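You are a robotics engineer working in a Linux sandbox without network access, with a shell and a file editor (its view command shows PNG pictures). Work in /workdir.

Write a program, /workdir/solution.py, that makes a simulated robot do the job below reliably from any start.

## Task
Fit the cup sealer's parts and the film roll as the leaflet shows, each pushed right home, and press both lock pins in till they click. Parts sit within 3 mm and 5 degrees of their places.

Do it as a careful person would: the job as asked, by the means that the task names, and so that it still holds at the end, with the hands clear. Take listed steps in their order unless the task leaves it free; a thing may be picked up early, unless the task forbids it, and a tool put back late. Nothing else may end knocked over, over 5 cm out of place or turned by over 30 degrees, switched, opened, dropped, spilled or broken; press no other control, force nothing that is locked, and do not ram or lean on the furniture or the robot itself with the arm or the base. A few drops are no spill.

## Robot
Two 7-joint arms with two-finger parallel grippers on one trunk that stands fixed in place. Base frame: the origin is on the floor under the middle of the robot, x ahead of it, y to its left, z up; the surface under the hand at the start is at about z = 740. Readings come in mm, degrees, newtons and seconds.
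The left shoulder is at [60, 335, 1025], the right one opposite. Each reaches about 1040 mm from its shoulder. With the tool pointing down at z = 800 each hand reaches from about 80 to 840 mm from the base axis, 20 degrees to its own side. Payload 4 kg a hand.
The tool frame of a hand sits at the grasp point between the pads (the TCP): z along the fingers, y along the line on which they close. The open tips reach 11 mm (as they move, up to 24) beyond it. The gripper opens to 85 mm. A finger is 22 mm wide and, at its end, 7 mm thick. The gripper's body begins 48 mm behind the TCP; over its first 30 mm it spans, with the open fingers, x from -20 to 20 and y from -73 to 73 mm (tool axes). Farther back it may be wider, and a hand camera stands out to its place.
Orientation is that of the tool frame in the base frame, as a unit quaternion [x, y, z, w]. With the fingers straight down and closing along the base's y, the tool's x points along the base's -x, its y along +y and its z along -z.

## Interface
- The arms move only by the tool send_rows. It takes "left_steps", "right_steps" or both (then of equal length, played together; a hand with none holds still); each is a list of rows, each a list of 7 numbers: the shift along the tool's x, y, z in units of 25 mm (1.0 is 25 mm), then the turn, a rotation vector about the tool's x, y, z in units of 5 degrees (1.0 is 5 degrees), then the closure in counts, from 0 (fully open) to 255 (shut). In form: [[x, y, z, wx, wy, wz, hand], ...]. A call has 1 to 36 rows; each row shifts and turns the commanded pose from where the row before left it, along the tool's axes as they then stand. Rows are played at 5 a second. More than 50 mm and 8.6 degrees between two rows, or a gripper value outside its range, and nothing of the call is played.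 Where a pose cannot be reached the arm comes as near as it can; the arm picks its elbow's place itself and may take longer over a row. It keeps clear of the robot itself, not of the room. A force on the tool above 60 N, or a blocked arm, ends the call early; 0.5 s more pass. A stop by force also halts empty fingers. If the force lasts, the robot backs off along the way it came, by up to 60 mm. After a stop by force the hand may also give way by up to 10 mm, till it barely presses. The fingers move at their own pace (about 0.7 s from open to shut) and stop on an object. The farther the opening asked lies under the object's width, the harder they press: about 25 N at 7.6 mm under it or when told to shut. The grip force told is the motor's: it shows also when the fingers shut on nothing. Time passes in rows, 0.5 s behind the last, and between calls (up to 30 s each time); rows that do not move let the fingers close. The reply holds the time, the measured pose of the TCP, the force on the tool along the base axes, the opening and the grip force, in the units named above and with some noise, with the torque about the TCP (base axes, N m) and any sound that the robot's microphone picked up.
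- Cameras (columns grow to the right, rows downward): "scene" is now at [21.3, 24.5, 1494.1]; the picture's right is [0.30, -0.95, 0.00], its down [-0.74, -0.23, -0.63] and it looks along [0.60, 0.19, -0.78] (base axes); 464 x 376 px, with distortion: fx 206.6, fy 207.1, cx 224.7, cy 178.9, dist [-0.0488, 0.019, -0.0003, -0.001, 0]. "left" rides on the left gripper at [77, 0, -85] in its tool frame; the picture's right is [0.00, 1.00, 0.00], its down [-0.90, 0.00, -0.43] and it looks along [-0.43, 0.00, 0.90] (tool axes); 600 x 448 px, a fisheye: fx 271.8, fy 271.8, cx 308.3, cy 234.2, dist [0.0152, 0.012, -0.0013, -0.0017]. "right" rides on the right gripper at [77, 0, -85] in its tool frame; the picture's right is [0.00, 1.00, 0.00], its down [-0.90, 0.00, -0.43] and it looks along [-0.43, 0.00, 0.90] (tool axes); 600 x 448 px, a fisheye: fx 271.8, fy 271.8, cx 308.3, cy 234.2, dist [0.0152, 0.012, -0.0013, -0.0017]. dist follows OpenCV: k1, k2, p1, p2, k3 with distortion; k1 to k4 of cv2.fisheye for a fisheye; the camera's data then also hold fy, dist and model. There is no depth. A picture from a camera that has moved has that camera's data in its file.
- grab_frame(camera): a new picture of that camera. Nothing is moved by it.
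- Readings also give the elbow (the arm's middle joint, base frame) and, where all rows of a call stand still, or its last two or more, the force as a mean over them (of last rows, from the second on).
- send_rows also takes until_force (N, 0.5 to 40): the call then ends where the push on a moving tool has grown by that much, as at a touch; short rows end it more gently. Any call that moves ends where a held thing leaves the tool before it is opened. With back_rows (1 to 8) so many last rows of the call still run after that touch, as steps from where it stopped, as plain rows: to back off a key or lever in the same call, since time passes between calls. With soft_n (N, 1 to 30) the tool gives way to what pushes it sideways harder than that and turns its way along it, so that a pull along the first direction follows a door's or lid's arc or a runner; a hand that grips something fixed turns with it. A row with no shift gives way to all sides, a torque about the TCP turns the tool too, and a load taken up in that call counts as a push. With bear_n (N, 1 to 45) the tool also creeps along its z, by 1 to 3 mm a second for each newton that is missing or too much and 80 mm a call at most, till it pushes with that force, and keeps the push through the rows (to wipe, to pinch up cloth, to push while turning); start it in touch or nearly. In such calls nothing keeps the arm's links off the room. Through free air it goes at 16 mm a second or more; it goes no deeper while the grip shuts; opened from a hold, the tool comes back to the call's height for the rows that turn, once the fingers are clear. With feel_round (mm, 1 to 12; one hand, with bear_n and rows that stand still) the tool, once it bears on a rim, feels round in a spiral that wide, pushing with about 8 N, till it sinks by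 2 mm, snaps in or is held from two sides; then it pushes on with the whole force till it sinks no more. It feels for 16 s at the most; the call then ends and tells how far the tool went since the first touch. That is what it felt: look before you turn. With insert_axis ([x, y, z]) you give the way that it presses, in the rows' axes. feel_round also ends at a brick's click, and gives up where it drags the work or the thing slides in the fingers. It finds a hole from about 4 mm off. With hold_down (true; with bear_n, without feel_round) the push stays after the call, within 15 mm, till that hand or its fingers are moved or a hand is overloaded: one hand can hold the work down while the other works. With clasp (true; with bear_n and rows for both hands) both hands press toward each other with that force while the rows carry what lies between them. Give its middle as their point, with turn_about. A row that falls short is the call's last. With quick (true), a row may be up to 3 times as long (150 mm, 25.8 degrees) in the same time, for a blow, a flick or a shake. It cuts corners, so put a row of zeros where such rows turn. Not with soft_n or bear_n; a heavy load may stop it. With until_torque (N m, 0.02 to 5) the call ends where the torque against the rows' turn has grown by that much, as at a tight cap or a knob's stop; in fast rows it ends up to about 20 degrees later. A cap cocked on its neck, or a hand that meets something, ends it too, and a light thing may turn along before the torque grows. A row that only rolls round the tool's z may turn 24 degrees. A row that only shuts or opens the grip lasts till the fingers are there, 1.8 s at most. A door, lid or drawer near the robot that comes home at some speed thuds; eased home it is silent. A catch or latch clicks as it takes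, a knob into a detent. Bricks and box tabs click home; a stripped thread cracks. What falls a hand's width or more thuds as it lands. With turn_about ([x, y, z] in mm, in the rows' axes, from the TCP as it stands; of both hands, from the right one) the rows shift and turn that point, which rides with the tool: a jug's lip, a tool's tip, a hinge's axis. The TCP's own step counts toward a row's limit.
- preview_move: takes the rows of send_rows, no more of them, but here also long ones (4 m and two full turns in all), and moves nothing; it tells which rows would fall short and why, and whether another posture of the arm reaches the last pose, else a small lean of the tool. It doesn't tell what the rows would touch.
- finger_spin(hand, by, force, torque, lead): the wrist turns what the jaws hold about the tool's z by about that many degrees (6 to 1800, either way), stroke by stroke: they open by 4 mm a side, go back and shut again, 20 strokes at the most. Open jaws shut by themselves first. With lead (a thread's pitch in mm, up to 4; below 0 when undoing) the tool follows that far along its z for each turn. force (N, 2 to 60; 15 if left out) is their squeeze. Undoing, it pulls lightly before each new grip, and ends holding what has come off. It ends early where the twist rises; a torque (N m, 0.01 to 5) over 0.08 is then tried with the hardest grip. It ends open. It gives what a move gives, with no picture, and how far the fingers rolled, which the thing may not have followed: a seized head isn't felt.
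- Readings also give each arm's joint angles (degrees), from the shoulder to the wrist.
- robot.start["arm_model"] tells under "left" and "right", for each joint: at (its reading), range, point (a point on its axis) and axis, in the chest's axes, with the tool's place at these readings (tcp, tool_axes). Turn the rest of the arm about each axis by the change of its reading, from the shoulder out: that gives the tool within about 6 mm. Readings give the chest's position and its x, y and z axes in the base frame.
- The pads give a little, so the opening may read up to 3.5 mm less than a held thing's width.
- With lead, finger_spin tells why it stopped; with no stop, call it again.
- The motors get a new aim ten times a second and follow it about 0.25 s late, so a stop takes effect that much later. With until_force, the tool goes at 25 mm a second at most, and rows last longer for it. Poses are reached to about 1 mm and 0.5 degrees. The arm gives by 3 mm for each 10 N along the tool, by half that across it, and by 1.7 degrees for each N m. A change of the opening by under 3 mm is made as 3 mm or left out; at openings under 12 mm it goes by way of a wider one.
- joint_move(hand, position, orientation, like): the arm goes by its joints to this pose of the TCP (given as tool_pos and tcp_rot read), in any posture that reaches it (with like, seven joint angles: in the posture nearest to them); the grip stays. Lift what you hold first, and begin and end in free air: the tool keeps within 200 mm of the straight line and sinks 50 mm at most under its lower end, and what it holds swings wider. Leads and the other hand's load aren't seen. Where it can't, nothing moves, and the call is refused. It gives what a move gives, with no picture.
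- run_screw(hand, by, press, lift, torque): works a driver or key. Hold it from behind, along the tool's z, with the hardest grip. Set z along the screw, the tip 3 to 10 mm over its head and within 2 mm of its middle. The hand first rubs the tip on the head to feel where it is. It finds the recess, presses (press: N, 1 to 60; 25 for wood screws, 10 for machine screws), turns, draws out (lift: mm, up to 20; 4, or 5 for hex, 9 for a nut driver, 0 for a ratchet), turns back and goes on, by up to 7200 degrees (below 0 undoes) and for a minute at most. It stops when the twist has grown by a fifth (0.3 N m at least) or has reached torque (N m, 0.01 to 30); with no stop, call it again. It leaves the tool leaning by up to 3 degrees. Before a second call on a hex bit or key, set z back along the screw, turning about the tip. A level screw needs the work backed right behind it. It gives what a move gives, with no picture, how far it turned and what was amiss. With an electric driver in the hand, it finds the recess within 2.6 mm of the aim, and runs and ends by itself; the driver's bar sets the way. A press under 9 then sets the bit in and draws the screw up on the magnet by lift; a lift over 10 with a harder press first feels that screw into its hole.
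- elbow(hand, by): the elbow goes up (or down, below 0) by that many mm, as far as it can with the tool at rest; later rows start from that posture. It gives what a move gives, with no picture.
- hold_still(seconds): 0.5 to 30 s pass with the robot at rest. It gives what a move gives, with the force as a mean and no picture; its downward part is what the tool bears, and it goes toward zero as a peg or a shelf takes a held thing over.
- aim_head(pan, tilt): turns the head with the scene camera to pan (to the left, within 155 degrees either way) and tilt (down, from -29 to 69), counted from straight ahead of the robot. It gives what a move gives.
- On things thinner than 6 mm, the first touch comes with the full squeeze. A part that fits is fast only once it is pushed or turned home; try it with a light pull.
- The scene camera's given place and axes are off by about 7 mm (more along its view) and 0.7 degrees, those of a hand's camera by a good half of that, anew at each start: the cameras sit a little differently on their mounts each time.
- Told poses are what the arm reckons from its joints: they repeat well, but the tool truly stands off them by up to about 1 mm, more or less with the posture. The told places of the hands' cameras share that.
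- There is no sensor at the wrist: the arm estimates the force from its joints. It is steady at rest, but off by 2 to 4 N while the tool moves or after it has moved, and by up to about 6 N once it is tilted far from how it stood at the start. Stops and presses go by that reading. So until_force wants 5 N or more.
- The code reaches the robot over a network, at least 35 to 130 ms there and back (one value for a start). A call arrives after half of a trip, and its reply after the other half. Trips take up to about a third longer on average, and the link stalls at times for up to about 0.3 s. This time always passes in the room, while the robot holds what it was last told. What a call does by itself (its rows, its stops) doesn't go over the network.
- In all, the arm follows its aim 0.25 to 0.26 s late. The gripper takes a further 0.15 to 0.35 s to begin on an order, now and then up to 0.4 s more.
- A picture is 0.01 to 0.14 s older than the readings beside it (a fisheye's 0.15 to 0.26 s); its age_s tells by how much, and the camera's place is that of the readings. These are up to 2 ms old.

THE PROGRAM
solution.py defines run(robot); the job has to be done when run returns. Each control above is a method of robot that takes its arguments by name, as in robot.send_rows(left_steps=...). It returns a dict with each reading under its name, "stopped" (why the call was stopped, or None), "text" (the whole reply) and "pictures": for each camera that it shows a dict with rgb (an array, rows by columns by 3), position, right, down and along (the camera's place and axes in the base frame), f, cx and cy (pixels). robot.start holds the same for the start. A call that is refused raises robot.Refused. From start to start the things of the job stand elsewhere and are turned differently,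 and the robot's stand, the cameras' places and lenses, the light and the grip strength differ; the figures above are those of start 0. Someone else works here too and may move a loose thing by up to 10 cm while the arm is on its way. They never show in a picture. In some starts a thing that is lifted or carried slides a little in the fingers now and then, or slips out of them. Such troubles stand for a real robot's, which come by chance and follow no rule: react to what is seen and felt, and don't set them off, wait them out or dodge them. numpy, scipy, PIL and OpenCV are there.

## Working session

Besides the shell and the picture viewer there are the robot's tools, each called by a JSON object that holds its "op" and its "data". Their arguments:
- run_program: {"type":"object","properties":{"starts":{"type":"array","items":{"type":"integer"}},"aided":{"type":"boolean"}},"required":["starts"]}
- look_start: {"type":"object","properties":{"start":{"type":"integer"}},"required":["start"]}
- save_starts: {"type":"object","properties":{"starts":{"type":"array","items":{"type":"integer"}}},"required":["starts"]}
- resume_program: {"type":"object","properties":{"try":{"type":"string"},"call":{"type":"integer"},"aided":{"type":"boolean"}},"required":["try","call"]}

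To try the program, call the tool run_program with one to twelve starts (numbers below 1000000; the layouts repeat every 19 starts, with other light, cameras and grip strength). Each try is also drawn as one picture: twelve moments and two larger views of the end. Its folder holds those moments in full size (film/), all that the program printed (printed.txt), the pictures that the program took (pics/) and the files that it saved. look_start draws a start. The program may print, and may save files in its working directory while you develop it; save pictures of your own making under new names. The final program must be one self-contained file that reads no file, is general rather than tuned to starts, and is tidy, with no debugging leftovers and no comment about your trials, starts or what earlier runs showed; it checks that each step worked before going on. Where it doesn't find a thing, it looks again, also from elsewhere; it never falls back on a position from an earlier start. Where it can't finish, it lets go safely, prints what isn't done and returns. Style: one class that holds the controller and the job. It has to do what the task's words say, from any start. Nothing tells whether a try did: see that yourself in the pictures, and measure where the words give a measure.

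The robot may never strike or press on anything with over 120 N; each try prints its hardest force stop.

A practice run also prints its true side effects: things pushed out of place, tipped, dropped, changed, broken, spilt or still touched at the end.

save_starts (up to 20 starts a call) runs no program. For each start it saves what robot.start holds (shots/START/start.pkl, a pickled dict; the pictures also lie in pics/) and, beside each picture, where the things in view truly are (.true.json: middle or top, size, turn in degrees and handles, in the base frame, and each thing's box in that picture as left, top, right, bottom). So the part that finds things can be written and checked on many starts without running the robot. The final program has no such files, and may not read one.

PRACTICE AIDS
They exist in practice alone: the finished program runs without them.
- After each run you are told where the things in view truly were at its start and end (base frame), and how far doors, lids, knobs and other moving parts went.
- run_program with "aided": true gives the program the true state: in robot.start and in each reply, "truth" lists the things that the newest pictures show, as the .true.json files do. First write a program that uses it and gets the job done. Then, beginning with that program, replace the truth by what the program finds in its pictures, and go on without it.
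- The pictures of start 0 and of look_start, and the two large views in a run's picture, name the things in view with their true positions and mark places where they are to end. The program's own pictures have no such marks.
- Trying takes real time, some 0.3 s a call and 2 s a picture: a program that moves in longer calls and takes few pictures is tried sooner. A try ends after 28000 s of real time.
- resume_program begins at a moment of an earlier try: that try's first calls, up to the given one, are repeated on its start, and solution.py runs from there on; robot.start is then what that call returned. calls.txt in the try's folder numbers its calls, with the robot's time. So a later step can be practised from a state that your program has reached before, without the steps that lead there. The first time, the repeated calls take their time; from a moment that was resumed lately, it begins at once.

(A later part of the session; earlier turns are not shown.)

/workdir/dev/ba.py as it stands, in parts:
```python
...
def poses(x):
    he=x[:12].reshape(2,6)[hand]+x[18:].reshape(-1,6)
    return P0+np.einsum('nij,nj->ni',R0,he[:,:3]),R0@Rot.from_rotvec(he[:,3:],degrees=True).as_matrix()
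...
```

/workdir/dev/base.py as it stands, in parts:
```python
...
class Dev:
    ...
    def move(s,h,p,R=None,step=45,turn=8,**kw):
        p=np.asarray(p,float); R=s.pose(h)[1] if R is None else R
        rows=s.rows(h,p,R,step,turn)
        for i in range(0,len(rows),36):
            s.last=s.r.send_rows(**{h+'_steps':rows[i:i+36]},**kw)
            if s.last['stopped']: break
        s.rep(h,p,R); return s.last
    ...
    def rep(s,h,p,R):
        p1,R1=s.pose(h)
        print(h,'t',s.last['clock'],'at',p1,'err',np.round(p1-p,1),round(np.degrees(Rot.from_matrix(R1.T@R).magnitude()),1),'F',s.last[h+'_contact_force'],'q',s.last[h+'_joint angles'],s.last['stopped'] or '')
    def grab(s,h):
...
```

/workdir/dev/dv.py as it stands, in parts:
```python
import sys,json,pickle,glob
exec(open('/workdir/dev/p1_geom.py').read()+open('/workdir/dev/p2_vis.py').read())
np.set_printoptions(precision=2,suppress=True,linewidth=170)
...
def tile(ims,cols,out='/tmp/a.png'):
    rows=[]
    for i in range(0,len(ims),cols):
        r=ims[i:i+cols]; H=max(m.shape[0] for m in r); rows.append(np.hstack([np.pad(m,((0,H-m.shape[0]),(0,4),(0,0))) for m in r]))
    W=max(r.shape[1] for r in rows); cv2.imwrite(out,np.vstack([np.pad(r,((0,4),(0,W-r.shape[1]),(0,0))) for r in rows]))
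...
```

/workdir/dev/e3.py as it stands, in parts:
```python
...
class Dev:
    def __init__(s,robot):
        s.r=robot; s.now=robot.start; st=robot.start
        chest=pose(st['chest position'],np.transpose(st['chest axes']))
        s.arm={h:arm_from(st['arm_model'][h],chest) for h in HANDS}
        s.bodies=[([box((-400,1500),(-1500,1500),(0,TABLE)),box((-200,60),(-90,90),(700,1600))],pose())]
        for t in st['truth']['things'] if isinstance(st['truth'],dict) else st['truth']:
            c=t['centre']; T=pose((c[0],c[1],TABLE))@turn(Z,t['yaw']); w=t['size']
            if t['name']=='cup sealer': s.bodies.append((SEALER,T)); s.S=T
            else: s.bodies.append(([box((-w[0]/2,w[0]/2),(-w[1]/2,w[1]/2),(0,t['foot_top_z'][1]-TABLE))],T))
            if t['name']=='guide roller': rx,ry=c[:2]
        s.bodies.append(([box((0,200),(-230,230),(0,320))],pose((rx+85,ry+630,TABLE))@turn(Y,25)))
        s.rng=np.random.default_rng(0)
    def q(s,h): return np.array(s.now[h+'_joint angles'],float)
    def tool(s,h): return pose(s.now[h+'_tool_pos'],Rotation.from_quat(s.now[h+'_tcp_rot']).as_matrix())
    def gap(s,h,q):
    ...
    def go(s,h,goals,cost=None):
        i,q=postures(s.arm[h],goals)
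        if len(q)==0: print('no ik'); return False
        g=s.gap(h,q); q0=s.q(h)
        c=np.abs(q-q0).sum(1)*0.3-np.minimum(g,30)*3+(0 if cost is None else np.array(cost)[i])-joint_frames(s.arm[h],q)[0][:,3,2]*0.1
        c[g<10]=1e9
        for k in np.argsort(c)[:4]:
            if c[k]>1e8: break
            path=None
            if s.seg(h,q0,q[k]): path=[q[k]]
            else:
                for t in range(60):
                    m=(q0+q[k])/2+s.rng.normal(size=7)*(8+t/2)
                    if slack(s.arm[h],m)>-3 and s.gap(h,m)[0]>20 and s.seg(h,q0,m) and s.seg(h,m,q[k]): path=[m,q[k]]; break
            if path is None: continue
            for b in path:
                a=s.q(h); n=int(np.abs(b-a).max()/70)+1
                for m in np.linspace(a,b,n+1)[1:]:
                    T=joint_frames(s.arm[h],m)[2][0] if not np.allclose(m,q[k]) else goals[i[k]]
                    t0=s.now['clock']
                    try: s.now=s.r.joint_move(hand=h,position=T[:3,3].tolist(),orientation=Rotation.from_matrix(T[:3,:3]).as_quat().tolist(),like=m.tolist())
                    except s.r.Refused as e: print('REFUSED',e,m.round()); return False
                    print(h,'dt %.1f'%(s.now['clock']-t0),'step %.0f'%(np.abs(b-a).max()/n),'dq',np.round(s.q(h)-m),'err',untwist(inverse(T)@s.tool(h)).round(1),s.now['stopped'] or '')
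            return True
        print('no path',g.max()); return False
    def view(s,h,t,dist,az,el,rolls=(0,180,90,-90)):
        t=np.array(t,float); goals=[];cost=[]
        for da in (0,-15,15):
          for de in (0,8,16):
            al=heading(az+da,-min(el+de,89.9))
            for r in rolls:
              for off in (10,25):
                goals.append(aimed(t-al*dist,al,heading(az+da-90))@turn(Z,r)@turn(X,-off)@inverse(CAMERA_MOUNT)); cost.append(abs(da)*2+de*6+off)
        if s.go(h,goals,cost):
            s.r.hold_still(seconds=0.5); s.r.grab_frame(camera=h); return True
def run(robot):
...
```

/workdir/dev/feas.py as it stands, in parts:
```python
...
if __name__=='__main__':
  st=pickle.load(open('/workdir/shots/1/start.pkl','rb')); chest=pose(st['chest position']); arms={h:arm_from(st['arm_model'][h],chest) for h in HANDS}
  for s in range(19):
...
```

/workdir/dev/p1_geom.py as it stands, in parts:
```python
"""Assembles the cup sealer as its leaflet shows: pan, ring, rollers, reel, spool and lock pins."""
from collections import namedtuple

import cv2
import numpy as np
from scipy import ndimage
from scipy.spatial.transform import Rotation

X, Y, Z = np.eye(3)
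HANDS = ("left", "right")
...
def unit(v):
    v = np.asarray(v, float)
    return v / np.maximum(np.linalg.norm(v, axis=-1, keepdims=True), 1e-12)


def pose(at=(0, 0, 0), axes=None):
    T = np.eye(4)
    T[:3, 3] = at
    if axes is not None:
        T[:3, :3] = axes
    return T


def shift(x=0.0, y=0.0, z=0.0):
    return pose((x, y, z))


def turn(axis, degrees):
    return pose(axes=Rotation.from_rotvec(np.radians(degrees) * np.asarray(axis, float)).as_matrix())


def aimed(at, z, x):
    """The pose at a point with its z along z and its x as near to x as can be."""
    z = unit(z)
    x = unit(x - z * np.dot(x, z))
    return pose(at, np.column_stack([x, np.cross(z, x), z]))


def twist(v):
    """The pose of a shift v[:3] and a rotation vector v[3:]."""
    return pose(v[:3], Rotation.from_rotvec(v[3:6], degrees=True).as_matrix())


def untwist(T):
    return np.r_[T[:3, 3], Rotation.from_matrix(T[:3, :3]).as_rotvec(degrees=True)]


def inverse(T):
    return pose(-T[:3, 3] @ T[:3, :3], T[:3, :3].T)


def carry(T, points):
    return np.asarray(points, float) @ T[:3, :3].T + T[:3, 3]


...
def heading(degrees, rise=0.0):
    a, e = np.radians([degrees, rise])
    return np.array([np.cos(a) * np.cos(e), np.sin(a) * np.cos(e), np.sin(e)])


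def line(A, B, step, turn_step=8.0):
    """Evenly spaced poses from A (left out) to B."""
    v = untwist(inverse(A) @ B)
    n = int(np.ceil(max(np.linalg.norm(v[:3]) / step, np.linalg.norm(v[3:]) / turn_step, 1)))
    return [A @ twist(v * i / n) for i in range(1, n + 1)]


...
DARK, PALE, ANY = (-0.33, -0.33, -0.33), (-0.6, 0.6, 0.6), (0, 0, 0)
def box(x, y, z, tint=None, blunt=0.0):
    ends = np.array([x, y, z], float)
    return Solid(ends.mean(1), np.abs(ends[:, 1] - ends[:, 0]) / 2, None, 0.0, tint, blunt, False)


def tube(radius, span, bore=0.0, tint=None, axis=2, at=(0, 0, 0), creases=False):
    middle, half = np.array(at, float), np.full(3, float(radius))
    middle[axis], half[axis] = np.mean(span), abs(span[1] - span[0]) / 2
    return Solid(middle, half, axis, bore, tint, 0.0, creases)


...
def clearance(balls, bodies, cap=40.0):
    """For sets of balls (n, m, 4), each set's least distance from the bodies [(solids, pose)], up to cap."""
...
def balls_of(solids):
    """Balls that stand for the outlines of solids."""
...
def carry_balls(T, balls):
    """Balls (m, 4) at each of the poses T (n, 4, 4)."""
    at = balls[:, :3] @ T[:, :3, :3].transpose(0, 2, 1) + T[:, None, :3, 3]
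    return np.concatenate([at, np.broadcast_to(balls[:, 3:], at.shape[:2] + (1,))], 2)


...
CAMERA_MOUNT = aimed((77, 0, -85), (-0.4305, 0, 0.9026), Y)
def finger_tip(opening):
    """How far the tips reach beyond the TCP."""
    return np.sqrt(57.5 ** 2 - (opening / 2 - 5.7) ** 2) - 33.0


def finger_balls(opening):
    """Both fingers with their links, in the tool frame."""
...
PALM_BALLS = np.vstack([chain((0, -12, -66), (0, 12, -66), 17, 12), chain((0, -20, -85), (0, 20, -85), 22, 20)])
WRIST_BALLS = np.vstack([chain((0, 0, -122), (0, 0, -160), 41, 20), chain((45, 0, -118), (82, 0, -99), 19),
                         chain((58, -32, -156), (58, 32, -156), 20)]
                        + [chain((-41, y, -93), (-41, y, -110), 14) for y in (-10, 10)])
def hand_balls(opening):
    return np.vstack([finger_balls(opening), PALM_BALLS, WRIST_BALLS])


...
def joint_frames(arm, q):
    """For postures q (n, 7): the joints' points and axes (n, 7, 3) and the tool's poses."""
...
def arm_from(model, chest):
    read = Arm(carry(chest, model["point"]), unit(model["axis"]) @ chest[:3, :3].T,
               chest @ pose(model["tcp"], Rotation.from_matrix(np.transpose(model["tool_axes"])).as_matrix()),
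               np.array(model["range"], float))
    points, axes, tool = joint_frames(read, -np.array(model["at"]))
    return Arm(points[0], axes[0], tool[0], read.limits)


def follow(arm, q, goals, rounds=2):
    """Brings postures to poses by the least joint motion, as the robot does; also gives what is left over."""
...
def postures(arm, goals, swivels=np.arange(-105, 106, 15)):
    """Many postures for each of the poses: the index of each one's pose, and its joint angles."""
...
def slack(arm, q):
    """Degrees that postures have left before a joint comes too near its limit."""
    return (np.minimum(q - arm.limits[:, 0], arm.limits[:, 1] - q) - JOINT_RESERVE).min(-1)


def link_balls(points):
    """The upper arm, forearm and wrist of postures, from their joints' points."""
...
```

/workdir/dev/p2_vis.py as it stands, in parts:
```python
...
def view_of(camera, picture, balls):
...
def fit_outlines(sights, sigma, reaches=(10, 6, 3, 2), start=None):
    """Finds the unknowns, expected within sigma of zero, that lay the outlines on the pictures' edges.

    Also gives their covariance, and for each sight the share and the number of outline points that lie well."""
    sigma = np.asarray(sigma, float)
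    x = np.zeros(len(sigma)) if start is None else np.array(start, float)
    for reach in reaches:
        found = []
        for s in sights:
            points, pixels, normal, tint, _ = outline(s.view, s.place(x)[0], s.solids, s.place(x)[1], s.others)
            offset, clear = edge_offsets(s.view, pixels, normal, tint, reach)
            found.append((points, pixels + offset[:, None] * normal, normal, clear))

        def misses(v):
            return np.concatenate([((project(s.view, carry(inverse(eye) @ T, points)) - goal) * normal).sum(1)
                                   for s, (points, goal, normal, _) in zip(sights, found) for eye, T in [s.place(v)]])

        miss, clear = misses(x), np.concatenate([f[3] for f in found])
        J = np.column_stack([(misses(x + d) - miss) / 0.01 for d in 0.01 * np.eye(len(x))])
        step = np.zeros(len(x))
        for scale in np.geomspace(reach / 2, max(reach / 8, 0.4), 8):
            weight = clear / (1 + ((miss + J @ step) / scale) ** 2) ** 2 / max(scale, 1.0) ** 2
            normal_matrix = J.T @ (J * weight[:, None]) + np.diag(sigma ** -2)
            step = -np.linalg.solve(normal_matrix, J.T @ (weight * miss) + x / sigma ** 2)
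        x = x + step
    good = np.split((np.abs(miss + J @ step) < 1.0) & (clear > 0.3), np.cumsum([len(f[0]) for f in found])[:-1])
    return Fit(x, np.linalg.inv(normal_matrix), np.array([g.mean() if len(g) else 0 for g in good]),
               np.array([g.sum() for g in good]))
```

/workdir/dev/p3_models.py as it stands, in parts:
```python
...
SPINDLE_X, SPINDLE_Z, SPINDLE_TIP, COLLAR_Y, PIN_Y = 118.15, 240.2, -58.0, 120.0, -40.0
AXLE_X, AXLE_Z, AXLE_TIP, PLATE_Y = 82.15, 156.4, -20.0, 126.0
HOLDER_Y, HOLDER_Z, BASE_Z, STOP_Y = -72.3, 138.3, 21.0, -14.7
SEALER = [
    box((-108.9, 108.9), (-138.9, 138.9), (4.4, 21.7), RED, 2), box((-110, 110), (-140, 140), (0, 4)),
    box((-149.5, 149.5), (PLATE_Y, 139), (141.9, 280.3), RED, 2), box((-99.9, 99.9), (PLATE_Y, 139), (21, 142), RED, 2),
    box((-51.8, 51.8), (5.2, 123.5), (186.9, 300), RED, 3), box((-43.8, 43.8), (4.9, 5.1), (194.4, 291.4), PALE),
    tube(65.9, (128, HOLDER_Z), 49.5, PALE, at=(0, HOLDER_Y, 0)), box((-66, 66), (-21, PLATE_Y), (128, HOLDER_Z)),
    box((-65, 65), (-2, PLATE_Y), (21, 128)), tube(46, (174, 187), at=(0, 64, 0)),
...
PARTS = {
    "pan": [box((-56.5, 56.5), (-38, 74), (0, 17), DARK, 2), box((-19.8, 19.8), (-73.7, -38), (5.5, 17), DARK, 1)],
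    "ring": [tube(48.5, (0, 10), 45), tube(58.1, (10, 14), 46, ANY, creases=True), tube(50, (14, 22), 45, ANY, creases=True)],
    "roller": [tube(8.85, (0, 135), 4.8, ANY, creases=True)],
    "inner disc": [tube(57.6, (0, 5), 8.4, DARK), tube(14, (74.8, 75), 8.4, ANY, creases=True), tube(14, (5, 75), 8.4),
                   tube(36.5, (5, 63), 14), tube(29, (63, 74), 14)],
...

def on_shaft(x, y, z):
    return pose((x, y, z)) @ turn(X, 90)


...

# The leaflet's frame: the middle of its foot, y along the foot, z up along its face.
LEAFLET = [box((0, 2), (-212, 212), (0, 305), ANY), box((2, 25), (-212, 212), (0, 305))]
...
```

View /tmp/a.png

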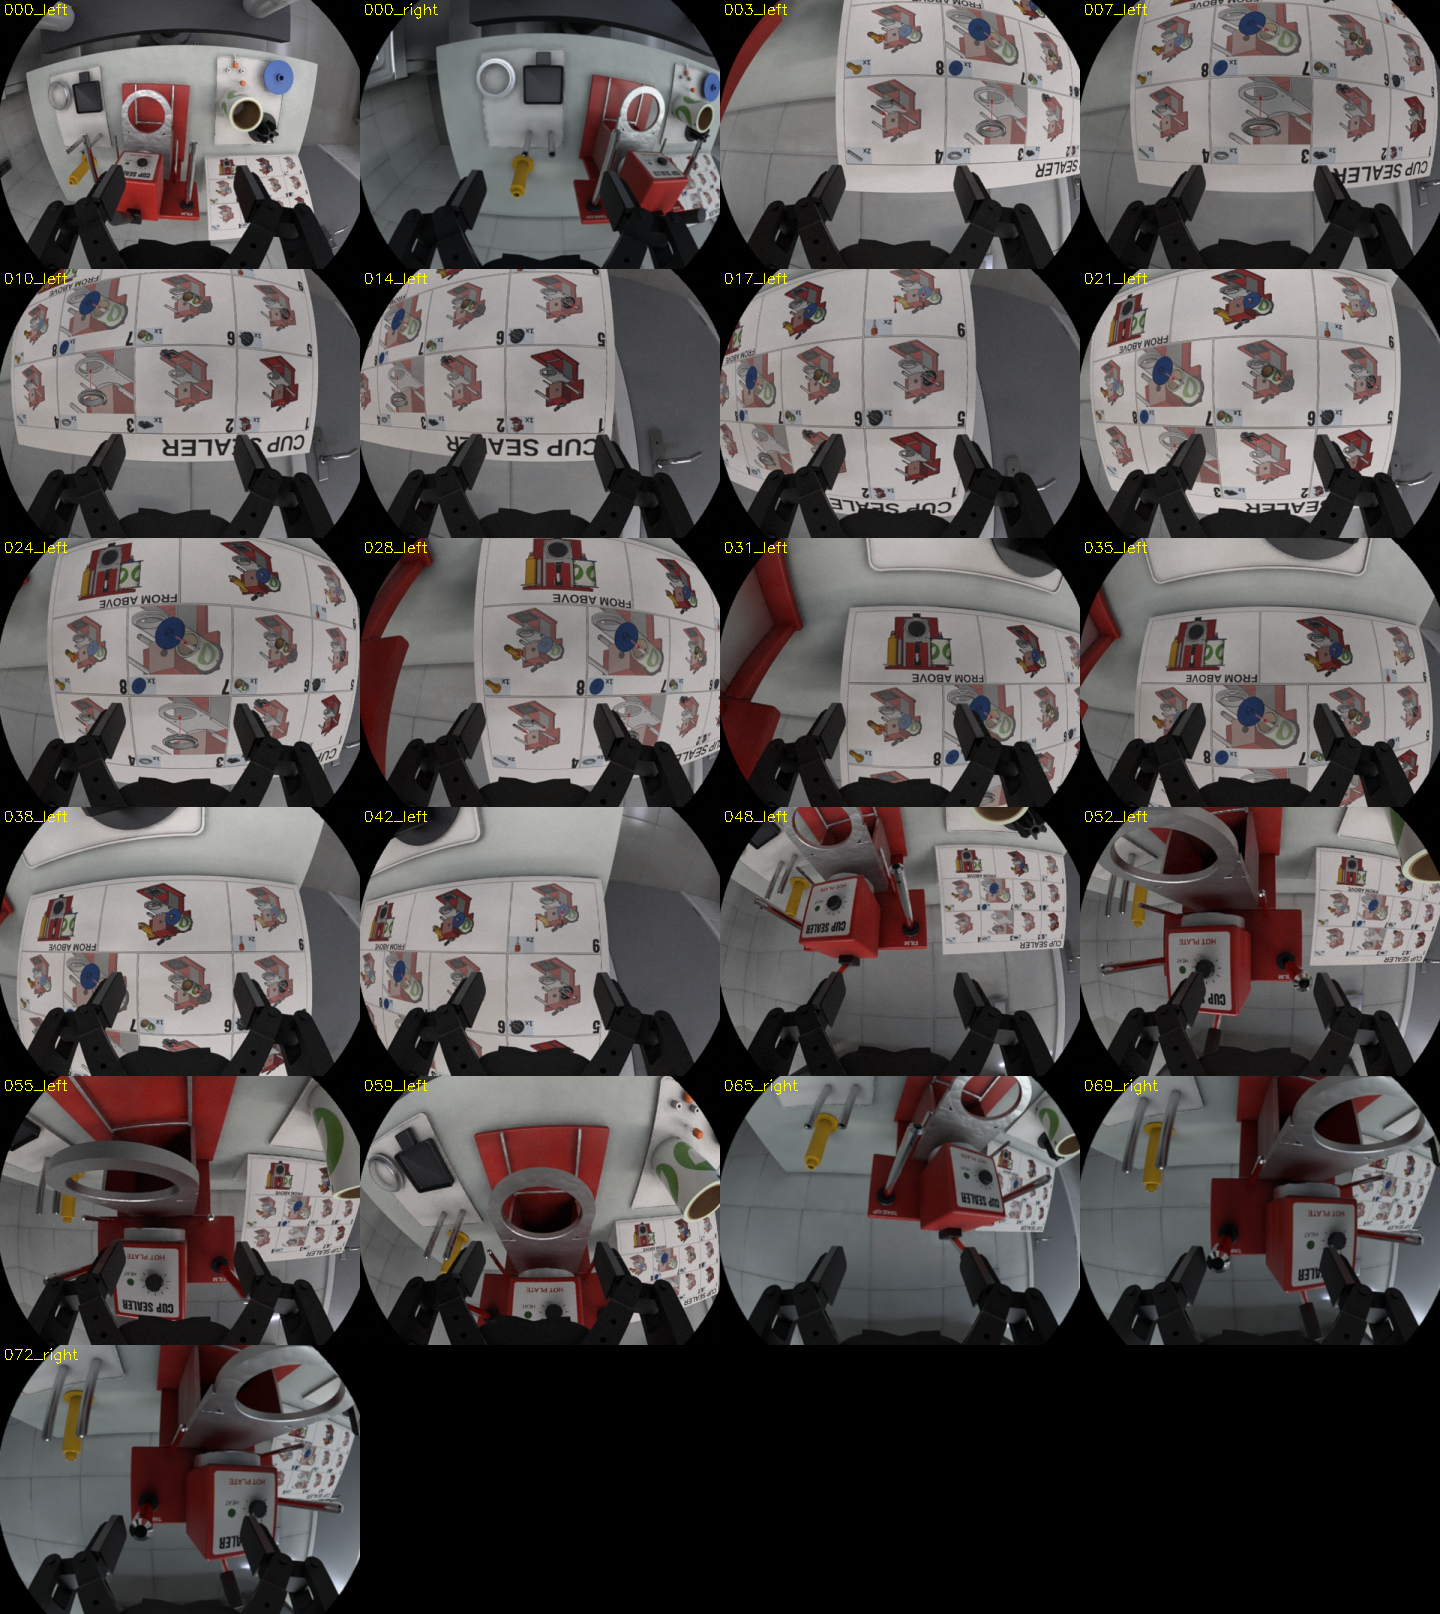

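```bash
cd /workdir/dev; python - <<'E'
s=open('p1_geom.py').read()
s=s.replace("from collections import namedtuple\n","from collections import namedtuple\nfrom types import SimpleNamespace\n").replace("from scipy import ndimage\n","from scipy import ndimage\nfrom scipy.sparse.csgraph import dijkstra\n")
open('p1_geom.py','w').write(s)
s=open('p3_models.py').read()
a=s.index("def on_shaft"); b=s.index("# The leaflet's frame")
s=s[:a]+'''# The leaflet's steps: the part, its place in the sealer's frame, the offsets from there by which it comes
# (the last lies straight before its place), and how far it slides on what takes it.
Step = namedtuple("Step", "name kind home way_in travel")


def on_shaft(name, kind, x, y, z, tip):
    return Step(name, kind, shift(x, y, z) @ turn(X, 90), [(0, tip - y - 40, 0), (0, tip - y - 8, 0)], y - tip)


STEPS = [
    Step("drip pan", "pan", shift(0, STOP_Y - 74.3, BASE_Z), [(0, -150, 40), (0, -60, 12), (0, -20, 10), (0, -20, 0)], 10),
    Step("cup ring", "ring", shift(0, HOLDER_Y, HOLDER_Z - 10), [(0, -45, 45), (0, 0, 35), (0, 0, 17)], 10),
    on_shaft("left guide roller", "roller", -AXLE_X, PLATE_Y, AXLE_Z, AXLE_TIP),
    on_shaft("right guide roller", "roller", AXLE_X, PLATE_Y, AXLE_Z, AXLE_TIP),
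    on_shaft("inner reel disc", "inner disc", -SPINDLE_X, COLLAR_Y, SPINDLE_Z, SPINDLE_TIP),
    on_shaft("film roll", "roll", -SPINDLE_X, COLLAR_Y - 5, SPINDLE_Z, SPINDLE_TIP),
    on_shaft("outer reel disc", "outer disc", -SPINDLE_X, COLLAR_Y - 109, SPINDLE_Z, SPINDLE_TIP),
    on_shaft("take-up spool", "spool", SPINDLE_X, COLLAR_Y, SPINDLE_Z, SPINDLE_TIP),
] + [Step(name, "pin", shift(x, PIN_Y, SPINDLE_Z + 8 - 19), [(0, -25, 60), (0, 0, 40), (0, 0, 25)], 19)
     for name, x in (("left lock pin", -SPINDLE_X), ("right lock pin", SPINDLE_X))]

# The tool's pose in a part's frame, the part's width there, the opening to come with, and how little it is liked.
Grasp = namedtuple("Grasp", "pose width opening cost")


def grasps_at(place, span, width, margin, tilts, deep=24):
    """Grasps along the y of a place, the pads' tips covering a span of its z; tilts maps leans to their costs."""
    pad = np.array([(x, 0, finger_tip(width) - d) for x in np.linspace(-11, 11, 12) for d in np.linspace(0, deep, 13)])
    found = []
    for tilt, cost in tilts.items():
        for flip in (0, 180):
            lean = turn(Y, tilt) @ turn(X, 180) @ turn(Z, flip)
            x, _, z = carry(lean, pad).T
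            lift = span[0] - z.min()
            found.append(Grasp(place @ shift(-x[z + lift <= span[1]].mean(), 0, lift) @ lean, width, width + margin, cost))
    return found


GRASPS = {
    "pan": grasps_at(shift(y=-58) @ turn(Z, -90), (2.5, 17), 40, 20, {15: 10, 25: 0, 35: 0, 45: 5, 55: 15}),
    "ring": grasps_at(shift(y=47.5), (15, 22), 5, 18, {0: 0, 12: 10, -12: 10}),
    "roller": grasps_at(pose(), (100, 135), 17.7, 20, {30: 10, 45: 0, 60: 0, 75: 10, 90: 25}),
    "inner disc": grasps_at(pose(), (34, 63), 75, 10, {45: 5, 60: 0, 75: 5, 90: 15}),
    "roll": grasps_at(shift(y=43), (104, 130), 10, 22, {t: abs(t) / 3 for t in (-55, -45, -35, -25, 25, 35, 45, 55)}, 37),
    "outer disc": grasps_at(pose(), (32, 43), 26, 20, {0: 0, 15: 3, 30: 10, 45: 25}),
    "spool": grasps_at(pose(), (100, 135), 44, 22, {30: 10, 45: 0, 60: 0, 75: 10, 90: 25}, 30),
    "pin": grasps_at(pose(), (30, 45), 16, 20, {0: 0, 15: 0, 30: 5, 45: 15})
    + grasps_at(pose(), (29, 45), 16, 14, {60: 30, 75: 40, 90: 50}, 10),
}
SPINS = {kind: range(0, 360, {"pan": 360, "inner disc": 60}.get(kind, 20)) for kind in PARTS}

'''+s[b:]
open('p3_models.py','w').write(s)
E
cat > p4_job.py <<'E'


# ---------------------------------------------------------------- the controller and the job

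TABLE_Z = 740.0
ROBOT_BODY = [tube(35, (700, 1600), at=(-70, 0, 0))] + [tube(55, (700, 1090), at=(60, y, 0)) for y in (-335, 335)]
Plan = namedtuple("Plan", "cost hand grasp spin posture")


class SealerAssembly:
    """Finds the sealer and its parts, plans the arms' moves among them, and fits one part after the other."""

    def __init__(self, robot):
        self.robot, self.now = robot, robot.start
        chest = pose(self.now["chest position"], np.transpose(self.now["chest axes"]))
        self.arms = {hand: arm_from(self.now["arm_model"][hand], chest) for hand in HANDS}
        self.closure = dict.fromkeys(HANDS, 0)
        self.mounts = {camera: pose() for camera in HANDS + ("scene",)}
        self.held = dict.fromkeys(HANDS)  # a thing whose pose is in the tool's frame
        self.sealer = None
        self.fixtures = []
        self.loose = []
        self.fitted = []
        self.random = np.random.default_rng(0)

    # ---- readings and plain moves

    def joints(self, hand):
        return np.array(self.now[hand + "_joint angles"], float)

    def tool(self, hand):
        return pose(self.now[hand + "_tool_pos"], Rotation.from_quat(self.now[hand + "_tcp_rot"]).as_matrix())

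    def opening(self, hand):
        return float(np.clip(self.now[hand + "_opening"], 0, 85.4))

    def force(self, hand):
        return np.array(self.now[hand + "_contact_force"], float)

    def call(self, control, **arguments):
        self.now = getattr(self.robot, control)(**arguments)
        return self.now["stopped"]

    def play(self, hand, poses, **options):
        """Leads the tool through the poses, a row for each; tells why it was stopped, if it was."""
        chain_of_poses = [self.tool(hand)] + list(poses)
        rows = [[*(untwist(inverse(A) @ B) / (25, 25, 25, 5, 5, 5)).tolist(), self.closure[hand]]
                for A, B in zip(chain_of_poses, chain_of_poses[1:])]
        for i in range(0, len(rows), 36):
            if self.call("send_rows", **{hand + "_steps": rows[i:i + 36]}, **options):
                return self.now["stopped"]
        return None

    def glide(self, hand, goal, step=18.0, **options):
        return self.play(hand, line(self.tool(hand), goal, step, step / 3), **options)

    def nudge(self, hand, offset, step=10.0, **options):
        return self.glide(hand, pose(offset) @ self.tool(hand), step, **options)

    def settle_at(self, hand, goal):
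        """Goes to a pose in free air and takes up what the arm falls short of it."""
        for _ in range(3):
            miss = untwist(inverse(self.tool(hand)) @ goal)
            if np.linalg.norm(miss[:3]) < 0.3 and np.linalg.norm(miss[3:]) < 0.15:
                return
            if self.glide(hand, goal, 12):
                raise RuntimeError(f"the {hand} hand was stopped on its way: {self.now['stopped']}")

    def set_grip(self, hand, opening):
        self.closure[hand] = int(np.clip(round(255 * (1 - opening / 85.4)), 0, 255))
        self.play(hand, [self.tool(hand)])

    # ---- what is in the way

    def bodies(self, without=None):
        """All that stands on the table, as solids with their poses."""
        things = [(PARTS[thing.kind], thing.pose) for thing in self.loose if thing is not without]
        return self.fixtures + things + self.machine()

    def machine(self):
        if self.sealer is None:
            return []
        return [(SEALER, self.sealer)] + [(PARTS[part.kind], self.sealer @ part.pose) for part in self.fitted]

    def robot_bodies(self, hand):
        """The robot's stand and the arm that is not this hand's."""
        other = HANDS[hand == "left"]
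        points, _, T = (a[0] for a in joint_frames(self.arms[other], self.joints(other)))
        limbs = ((points[1], points[3], 60), (points[3], points[5], 55), (points[5], points[6], 55),
                 (points[6], T[:3, 3] + 10 * T[:3, 2], 95))
        return [(ROBOT_BODY, pose())] + [([tube(r, (-35, np.linalg.norm(b - a) + 20))], aimed(a, b - a, unit((3, 8, 1))))
                                         for a, b, r in limbs]

    def arm_room(self, hand, q):
        """The room that postures leave between the arm's links, the things, the table and the robot itself."""
        points, _, T = joint_frames(self.arms[hand], q)
        links, wrist = link_balls(points), carry_balls(T, WRIST_BALLS)
        room = np.minimum(clearance(links, self.bodies()), (links[..., 2] - links[..., 3]).min(1) - TABLE_Z - 15)
        outer = np.concatenate([links[:, 10:], wrist], 1)
        room = np.minimum(room, clearance(np.concatenate([links[:, 3:10], outer], 1), self.robot_bodies(hand)) - 10)
        upper, outer = links[:, :5, None], outer[:, None, 6:]
        own = np.linalg.norm(upper[..., :3] - outer[..., :3], axis=-1) - upper[..., 3] - outer[..., 3]
        return np.minimum(room, own.min((1, 2)) - 10)

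    def tool_room(self, balls, poses, bodies, floor=TABLE_Z + 10):
        balls = carry_balls(poses.reshape(-1, 4, 4), balls)
        room = np.minimum(clearance(balls, bodies), (balls[..., 2] - balls[..., 3]).min(1) - floor)
        return room.reshape(poses.shape[:-2])

    def room(self, hand, q):
        """The room that postures leave round the arm, the hand and what it holds."""
        balls, held = hand_balls(self.opening(hand)), self.held[hand]
        if held:
            balls = np.vstack([balls, carry_balls(held.pose[None], balls_of(PARTS[held.kind]))[0]])
        T = joint_frames(self.arms[hand], q)[2]
        room = self.tool_room(balls, T, self.bodies() + self.robot_bodies(hand), TABLE_Z)
        return np.minimum(room, self.arm_room(hand, q))

    # ---- planning the arms' moves

    def postures_for(self, hand, paths):
        """For paths of the tool (n, m, 4, 4): the best posture to begin each in, and its cost (inf for none)."""
        arm = self.arms[hand]
        best, costs = np.zeros((len(paths), 7)), np.full(len(paths), np.inf)
        if not len(paths):
            return best, costs
        index, first = postures(arm, paths[:, 0])
        q, room, spare = first, np.full(len(first), 40.0), np.full(len(first), 15.0)
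        for k in range(paths.shape[1]):
            if not len(q):
                return best, costs
            q, miss = follow(arm, q, paths[index, k])
            room, spare = np.minimum(room, self.arm_room(hand, q)), np.minimum(spare, slack(arm, q))
            keep = (miss < 3) & (room > 10) & (spare > 0) & (np.abs(q[:, 3]) > 20) & (np.abs(q - first).max(1) < 70)
            index, first, q, room, spare = (a[keep] for a in (index, first, q, room, spare))
        cost = (np.abs(first - self.joints(hand)) @ (0.1, 0.1, 0.08, 0.06, 0.05, 0.05, 0.03) + 0.8 * (40 - room)
                + (15 - spare) + 0.04 * (1450 - joint_frames(arm, q)[0][:, 3, 2]))
        for i in np.argsort(-cost):
            best[index[i]], costs[index[i]] = first[i], cost[i]
        return best, costs

    def route(self, hand, goal, margin=22.0):
        """Postures by which the arm gets to a posture, straight from one to the next; None if none are found."""
        arm, start = self.arms[hand], self.joints(hand)
        ends = np.array([start, goal])
        end_room = self.room(hand, ends)

        def clear(a, b):
            q = np.linspace(a, b, int(np.abs(b - a).max() / 2) + 2)
            need = (end_room - 2 + 0.8 * np.abs(q[:, None] - ends).max(2)).min(1)
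            return (self.room(hand, q) >= np.minimum(need, margin)).all()

        if clear(start, goal):
            return [goal]
        nodes, bad, good = ends, {(0, 1)}, set()
        for spread in (12, 25, 45):
            offsets = self.random.normal(0, 4 * spread, (40, 3)) + (-30, 0, 5 * spread)
            raised = [follow(arm, np.tile(q, (40, 1)), np.array([pose(d) for d in offsets]) @ joint_frames(arm, q)[2], 4)[0]
                      for q in ends]
            between = start + self.random.random((120, 1)) * (goal - start) + self.random.normal(0, spread, (120, 7))
            more = np.vstack(raised + [between])
            more = more[slack(arm, more) > -4]
            nodes = np.vstack([nodes, more[self.room(hand, more) > margin + 8]])
            length = np.linalg.norm((nodes[:, None] - nodes) * (1, 1, 0.8, 0.8, 0.6, 0.6, 0.4), axis=2)
            length = length + length ** 2 / 400 + 8
            for _ in range(40):
                for i, j in bad:
                    length[i, j] = length[j, i] = 0
                before = dijkstra(length, indices=1, return_predecessors=True)[1]
                if before[0] < 0:
                    break
                way = [0]
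                while way[-1] != 1:
                    way.append(before[way[-1]])
                for leg in zip(way, way[1:]):
                    if leg not in good:
                        (good if clear(*nodes[list(leg)]) else bad).add(leg)
                if good.issuperset(zip(way, way[1:])):
                    return list(nodes[way[1:]])
        return None

    def travel(self, hand, goal):
        """Takes the arm to a posture round all that is in the way; tells whether it got there."""
        for _ in range(3):
            way = self.route(hand, goal)
            if way is None:
                return False
            if all(self.swing(hand, q) for q in way):
                return True
        return False

    def swing(self, hand, goal):
        start = self.joints(hand)
        for q in np.linspace(start, goal, int(np.abs(goal - start).max() / 60) + 2)[1:]:
            T = joint_frames(self.arms[hand], q)[2][0]
            try:
                self.call("joint_move", hand=hand, position=T[:3, 3].tolist(), like=q.tolist(),
                          orientation=Rotation.from_matrix(T[:3, :3]).as_quat().tolist())
            except self.robot.Refused:
                return False
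            self.check_hold(hand)
            if self.now["stopped"] or np.abs(self.joints(hand) - q).max() > 15:
                return False
        return True

    def reach_any(self, hand, goals, costs=0.0):
        """Takes the tool to the best of the poses that it can get to."""
        goals = np.array(goals)
        free = self.tool_room(hand_balls(self.opening(hand)), goals, self.bodies() + self.robot_bodies(hand)) > 25
        q, cost = self.postures_for(hand, goals[free][:, None])
        cost = cost + np.broadcast_to(costs, len(goals))[free]
        return any(np.isfinite(cost[i]) and self.travel(hand, q[i]) for i in np.argsort(cost)[:3])

    def park(self, hand):
        side = 1 if hand == "left" else -1
        if side * self.tool(hand)[1, 3] > 480 and self.tool(hand)[2, 3] > 1120:
            return
        goals = [aimed((x, side * y, 1180), -Z, heading(a)) for x, y in ((330, 560), (420, 520)) for a in range(0, 360, 45)]
        if not self.reach_any(hand, goals):
            raise RuntimeError(f"the {hand} hand finds no way out to the side")

    def check_hold(self, hand):
        held = self.held[hand]
        if held and self.opening(hand) < max(held.width - 6, 0.4 * held.width):
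            self.held[hand] = None
            raise RuntimeError(f"the {held.kind} slipped out of the fingers")

    # ---- looking

    def picture(self, camera):
        self.call("hold_still", seconds=0.5)
        taken = self.robot.grab_frame(camera=camera)["pictures"][camera]
        balls = []
        for hand in HANDS:
            near = np.vstack([finger_balls(self.opening(hand)), PALM_BALLS]) + (0, 0, 0, 2)
            balls.append(carry_balls(self.tool(hand)[None], near if hand == camera else np.vstack([near, WRIST_BALLS]))[0])
            balls.append(link_balls(joint_frames(self.arms[hand], self.joints(hand))[0])[0, :16 if hand == camera else 20])
        return view_of(camera, taken, np.vstack(balls))

    def eye(self, view):
        return view.pose @ self.mounts[view.camera]

    def view_from(self, hand, target, way, distance, rolls=range(0, 360, 45)):
        """A picture of a point, taken from about that way and distance; None if the hand can't get there."""
        goals, costs = [], []
        across = unit(np.cross(way, Z) + 1e-3 * X)
        for lean, cost in ((0, 0), (0.25 * Z, 15), (0.25 * across, 20), (-0.25 * across, 20), (0.6 * Z, 35)):
            for roll in rolls:
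                back = unit(unit(way) + lean)
                goals.append(aimed(target + distance * back, -back, across) @ turn(Z, roll) @ turn(X, -12)
                             @ inverse(CAMERA_MOUNT))
                costs.append(cost)
        return self.picture(hand) if self.reach_any(hand, goals, costs) else None

    def calibrate(self):
        """Measures the sealer's pose together with how the hands' cameras sit on their mounts."""
        views = []
        for hand in HANDS:
            self.set_grip(hand, 85.4)
            middle = carry(self.sealer, (0, -10, 170))
            own_side = 30 if hand == "left" else -30
            front = np.degrees(np.arctan2(-self.sealer[1, 1], -self.sealer[0, 1]))
            front = np.clip(front % 360, 120, 240)
            for azimuth, rise, distance, rolls in ((front - own_side, 65, 330, (0,)), (front - 2 * own_side, 35, 300, (90, 270)),
                                                   (front, 45, 300, (180,)), (front - own_side, 25, 270, range(0, 360, 45))):
                views.append(self.view_from(hand, middle, heading(azimuth, rise), distance, rolls))
            self.park(hand)
        views = [view for view in views if view]
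        self.fit_mounts(views)

    def fit_mounts(self, views):
        def mount(x, camera):
            return twist(x[6:12] if camera == "left" else x[12:18])

        sights = [Sight(v, SEALER, lambda x, v=v: (v.pose @ mount(x, v.camera), self.sealer @ twist(x[:6])), ()) for v in views]
        sigma = [8, 8, 3, 0.03, 0.03, 2] + 2 * [4, 4, 4, 0.5, 0.5, 0.5]
        fit = fit_outlines(sights, sigma, (16, 12, 8, 5, 3))
        sights += [Sight(v._replace(balls=np.zeros((0, 4))), OPEN_FINGERS,
                         lambda x, v=v: (CAMERA_MOUNT @ mount(x, v.camera), pose()), ()) for v in views]
        fit = fit_outlines(sights, sigma, (5, 3, 2, 2), fit.x)
        self.sealer = self.sealer @ twist(fit.x[:6])
        self.mounts.update({hand: mount(fit.x, hand) for hand in HANDS})
        return fit

    def refine(self, thing, views, slack_mm=8.0, reaches=(14, 8, 5, 3, 2)):
        """Fits a thing that rests on the table to the pictures; gives its pose and how well that fits."""
        def place(x):
            return pose(x[:3]) @ thing.pose @ pose(axes=thing.pose[:3, :3].T @ twist(np.r_[0, 0, 0, x[3:]])[:3, :3] @ thing.pose[:3, :3])

        others = self.bodies(without=thing)
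        sights = [Sight(v, PARTS[thing.kind], lambda x, v=v: (self.eye(v), place(x)), others) for v in views]
        fit = fit_outlines(sights, (slack_mm, slack_mm, 2, 0.5, 0.5, 5), reaches)
        return place(fit.x), fit

    def sight_held(self, hand, views):
        """Measures how the held part sits in the fingers, and the sealer's pose as this arm now reckons it."""
        held = self.held[hand]
        contact = shift(z=finger_tip(held.width) - 10)

        def in_hand(x):
            return contact @ twist(x[6:]) @ inverse(contact) @ held.pose

        sights = []
        for view, tool in views:
            load = [(PARTS[held.kind], tool @ held.pose)]
            sights.append(Sight(view, SEALER, lambda x, v=view: (self.eye(v), self.sealer @ twist(x[:6])), self.bodies()[:0] + self.machine()[1:] + load))
            sights.append(Sight(view, PARTS[held.kind], lambda x, v=view, T=tool: (self.eye(v), T @ in_hand(x)), self.machine()))
        fit = fit_outlines(sights, [1, 1, 0.7, 0.1, 0.1, 0.2, 2, 0.7, 2, 1, 3, 1], (10, 6, 3, 2))
        return self.sealer @ twist(fit.x[:6]), in_hand(fit.x), fit

    # ---- planning a step

    def pick_paths(self, thing, grasp):
        """The tool's ways down to a thing for each of its turns, and the room that the hand has on them."""
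        ends = np.array([thing.pose @ turn(Z, spin) @ grasp.pose for spin in SPINS[thing.kind]])
        paths = np.array([shift(z=z) @ ends for z in (100, 70, 40, 20, 0)]).swapaxes(0, 1)
        fingers, rest = finger_balls(grasp.opening), np.vstack([PALM_BALLS, WRIST_BALLS])
        floor = lowest(thing.kind, thing.pose)
        room = np.minimum(self.tool_room(fingers, paths, self.bodies(thing), floor - 12),
                          self.tool_room(rest, paths, self.bodies(), TABLE_Z + 10)).min(1)
        touch = np.minimum(self.tool_room(fingers, paths, [(PARTS[thing.kind], thing.pose)], floor).min(1),
                           self.tool_room(finger_balls(grasp.width), ends, [], floor))
        return paths, np.where(touch > 0, room, -1)

    def fit_paths(self, step, in_hand, width, spins):
        """The tool's ways to a part's place for each of its turns, and the room that the hand has on them."""
        corners = [pose(offset) for offset in step.way_in + [(0, 0, 0)]]
        offsets = np.array(corners[:1] + [T for A, B in zip(corners, corners[1:]) for T in line(A, B, 30)])
        paths = np.array([self.sealer @ offsets @ step.home @ turn(Z, spin) @ inverse(in_hand) for spin in spins])
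        rest = np.vstack([PALM_BALLS, WRIST_BALLS])
        room = np.minimum(self.tool_room(finger_balls(width + 10), paths, self.bodies()) + 4,
                          self.tool_room(rest, paths, self.bodies()))
        return paths, room.min(1)

    def best_of(self, hand, groups):
        """For groups of paths with their room: each group's best path as its cost, its index and its posture."""
        paths, room = (np.concatenate(a) for a in zip(*groups))
        free = room > 6
        q, cost = np.zeros((len(paths), 7)), np.full(len(paths), np.inf)
        q[free], cost[free] = self.postures_for(hand, paths[free])
        cost = (cost + 3 * np.maximum(16 - room, 0)).reshape(len(groups), -1)
        return [(c.min(), c.argmin(), qs[c.argmin()]) for c, qs in zip(cost, q.reshape(len(groups), -1, 7))]

    def plans(self, step, thing, hand):
        """The ways in which a hand can pick a thing and then fit it, best first."""
        grasps = GRASPS[step.kind]
        picks = self.best_of(hand, [self.pick_paths(thing, grasp) for grasp in grasps])
        usable = [(grasp, pick) for grasp, pick in zip(grasps, picks) if np.isfinite(pick[0])]
        if not usable:
            return []
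        fits = self.best_of(hand, [self.fit_paths(step, inverse(grasp.pose), grasp.width, self.spins_at(step))
                                   for grasp, _ in usable])
        found = [Plan(grasp.cost + pick[0] + fit[0], hand, grasp, SPINS[step.kind][pick[1]], pick[2])
                 for (grasp, pick), fit in zip(usable, fits) if np.isfinite(fit[0])]
        return sorted(found, key=lambda plan: plan.cost)

    @staticmethod
    def spins_at(step):
        return [0] if step.kind == "pan" else range(0, 360, 20)

    # ---- the job

    def pick(self, thing, plan):
        hand, grasp = plan.hand, plan.grasp
        self.set_grip(hand, grasp.opening)
        if not self.travel(hand, plan.posture):
            raise RuntimeError(f"the {hand} hand finds no way to the {thing.kind}")
        views = []
        for height in (35, 0):
            views.append(self.picture(hand))
            thing.pose, fit = self.refine(thing, views)
            goal = thing.pose @ turn(Z, plan.spin) @ grasp.pose
            self.settle_at(hand, shift(z=max(height, 12)) @ goal)
        if self.glide(hand, goal, 5, until_force=8):
            raise RuntimeError(f"the fingers met something on the way to the {thing.kind}")
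        self.set_grip(hand, 0)
        self.loose.remove(thing)
        self.held[hand] = SimpleNamespace(kind=thing.kind, width=grasp.width, pose=inverse(self.tool(hand)) @ thing.pose)
        self.nudge(hand, 40 * Z, 8)
        self.nudge(hand, 60 * Z, 15)
        self.check_hold(hand)

    def place(self, step, hand):
        held = self.held[hand]
        spins = self.spins_at(step)
        cost, i, posture = self.best_of(hand, [self.fit_paths(step, held.pose, held.width, spins)])[0]
        if not np.isfinite(cost) or not self.travel(hand, posture):
            raise RuntimeError(f"the {hand} hand finds no way to the place of the {step.name}")
        sealer, views = self.sealer, []

        def goal(offset):
            return sealer @ pose(offset) @ step.home @ turn(Z, spins[i]) @ inverse(held.pose)

        for offset in step.way_in[1:]:
            views.append((self.picture(hand), self.tool(hand)))
            sealer, held.pose, fit = self.sight_held(hand, views[-2:])
            self.settle_at(hand, goal(offset))
        views.append((self.picture(hand), self.tool(hand)))
        sealer, held.pose, fit = self.sight_held(hand, views[-2:])
        self.settle_at(hand, goal(step.way_in[-1]))
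        out = unit(step.way_in[-1])
        self.glide(hand, goal(-4 * out), 4, until_force=12)
        self.picture(hand)
        self.held[hand] = None
        self.set_grip(hand, held.width + 10)
        self.fitted.append(SimpleNamespace(kind=step.kind, pose=step.home))
        for offset in step.way_in[::-1]:
            self.glide(hand, goal(offset))

    def do(self, step):
        options = []
        for thing in (t for t in self.loose if t.kind == step.kind):
            for hand in HANDS:
                options += [(plan, thing) for plan in self.plans(step, thing, hand)]
        plan, thing = min(options, key=lambda option: option[0].cost)
        self.park(HANDS[plan.hand == "left"])
        self.pick(thing, plan)
        self.place(step, plan.hand)
E
cat >> p3_models.py <<'E'

# The wide open fingers in the tool's frame: their pads show how a hand's camera sits.
OPEN_FINGERS = [solid for side in (-1, 1) for solid in (
    box((-9.1, 10), (side * 42, side * 50.15), (-28, 8.9), DARK), box((-8, 8), (side * 49, side * 56), (-30, 2)),
    box((-19, 19), (side * 35, side * 75), (-60, -30)))]


def lowest(kind, T):
    """The height of a part's lowest point."""
    balls = balls_of(PARTS[kind])
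    flat = abs(T[2, 2]) > 0.9
    return min(carry(T, [s.middle + side * s.half[2] * Z for s in PARTS[kind] for side in (-1, 1)])[:, 2]) if flat \
        else min(carry(T, balls[:, :3])[:, 2] - balls[:, 3])
E
cat m3.py; cat ../runs/005_start1/printed.txt | head -20
```

```text
from dv import *
# pads in the tool frame, seen by the calibrated cameras
for hand in ('left','right'):
    vs=[]
    for f in BA:
        if hand in f and '005_' in f or hand in f and '004_' in f and 'right' in f:
            v=lv(f); vs.append((v,inverse(v.pose)@pose(*BA[f])))
    m=np.median([untwist(e) for v,e in vs],0); print(hand,m)
    vs=[(v._replace(balls=np.zeros((0,4))),CAMERA_MOUNT@twist(m)) for v,e in vs[::2]]
    def build(p):
        g=type('o',(),p)
        return [s for k in (-1,1) for s in (box((-g.x,g.x),(k*g.y0,k*g.y1),(-28,g.z),DARK,0.0),box((-8,8),(k*49,k*56),(-30,2)),box((-19,19),(k*35,k*75),(-60,-30)))]
    p,T,_=fit_dims(build,dict(x=11,y0=42.6,y1=49.2,z=9),vs,pose(),(1,1,0,0,0,0),(6,3,2,2),campose=False)
    if hand=='left': ims=[]
    ims.append(draw(*vs[3],build(p),T,s=4)[1050:1600,500:2000])
tile(ims,1)
right dt 2.9 step 42 dq [ 0. -0.  1.  0. -0. -0.  0.] err [ 0.4 -0.   0.2  0.   0.   0.2] 
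right dt 2.9 step 42 dq [-0. -1.  1.  0. -1. -0.  1.] err [-0.4  0.   0.  -0.3  0.  -0. ] 
left dt 2.9 step 38 dq [-0.  0. -0. -0.  0.  0. -0.] err [-0.1  0.3  0.3 -0.  -0.2 -0.1] 
left dt 2.7 step 38 dq [-1.  0. -1. -0.  0.  0.  0.] err [-0.2 -0.5  0.2 -0.2  0.1  0.1] 
left dt 4.9 step 41 dq [-5.  0. -6. -0.  0. -0. -0.] err [ 0.   0.3 -0.3  0.1  0.2  0.1] 
left dt 2.8 step 41 dq [-1.  0. -6. -0.  1.  1. -5.] err [-0.5 -0.3 -0.1 -0.1  0.   0. ] 
left dt 4.9 step 43 dq [-2.  0. -2. -0. -0.  0. -0.] err [ 0.3  0.1 -0.1  0.1  0.1 -0.2] 
left dt 2.9 step 43 dq [ 1.  0.  1. -0. -0.  0. -0.] err [-0.6 -0.4 -0.2  0.   0.  -0.1] 
left dt 4.4 step 39 dq [ 1. -0.  1.  0. -0.  0.  0.] err [-0.1 -0.1 -0.   0.1 -0.   0.1] 
left dt 2.8 step 39 dq [ 1.  0.  1. -0. -0.  0. -0.] err [ 0.3  0.3 -0.2 -0.1 -0.1 -0.1] 
left dt 4.1 step 34 dq [-0.  0. -0. -0.  0.  0. -0.] err [ 0.4  0.5 -0.7  0.1 -0.  -0.1] 
left dt 5.7 step 55 dq [-1.  0. -2. -0.  1.  0. -0.] err [ 0.3 -0.3  0.4 -0.3 -0.1  0.1] 
left dt 5.0 step 40 dq [-0.  0. -7.  0. -1. -4. -5.] err [ 0.1  0.   0.6  0.1  0.1 -0.1] 
left dt 5.4 step 60 dq [-0.  0. -1.  0. -0. -0.  0.] err [0.2 0.1 0.2 0.  0.1 0. ] 
left dt 5.4 step 61 dq [ 0.  0.  0. -0. -0.  1.  0.] err [ 0.3  0.2 -0.1 -0.1 -0.2 -0.1] 
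left dt 3.8 step 61 dq [ 0.  0.  1. -0.  0.  1.  0.] err [-0.1 -0.1 -0.   0.2 -0.   0.3] 
left dt 3.9 step 61 dq [-1.  0. -1.  0. -0. -1.  0.] err [-0.1 -0.3 -0.3  0.2 -0.  -0.3] 
left dt 6.3 step 68 dq [-0.  0. -0. -0.  0.  0. -0.] err [ 0.1  0.   0.1  0.2  0.2 -0.1] 
left dt 4.2 step 68 dq [-3.  0. -3. -0.  1.  0. -1.] err [ 0.1 -0.1 -0.4 -0.1 -0.1 -0.2] 
no path 8.251013967545962
```

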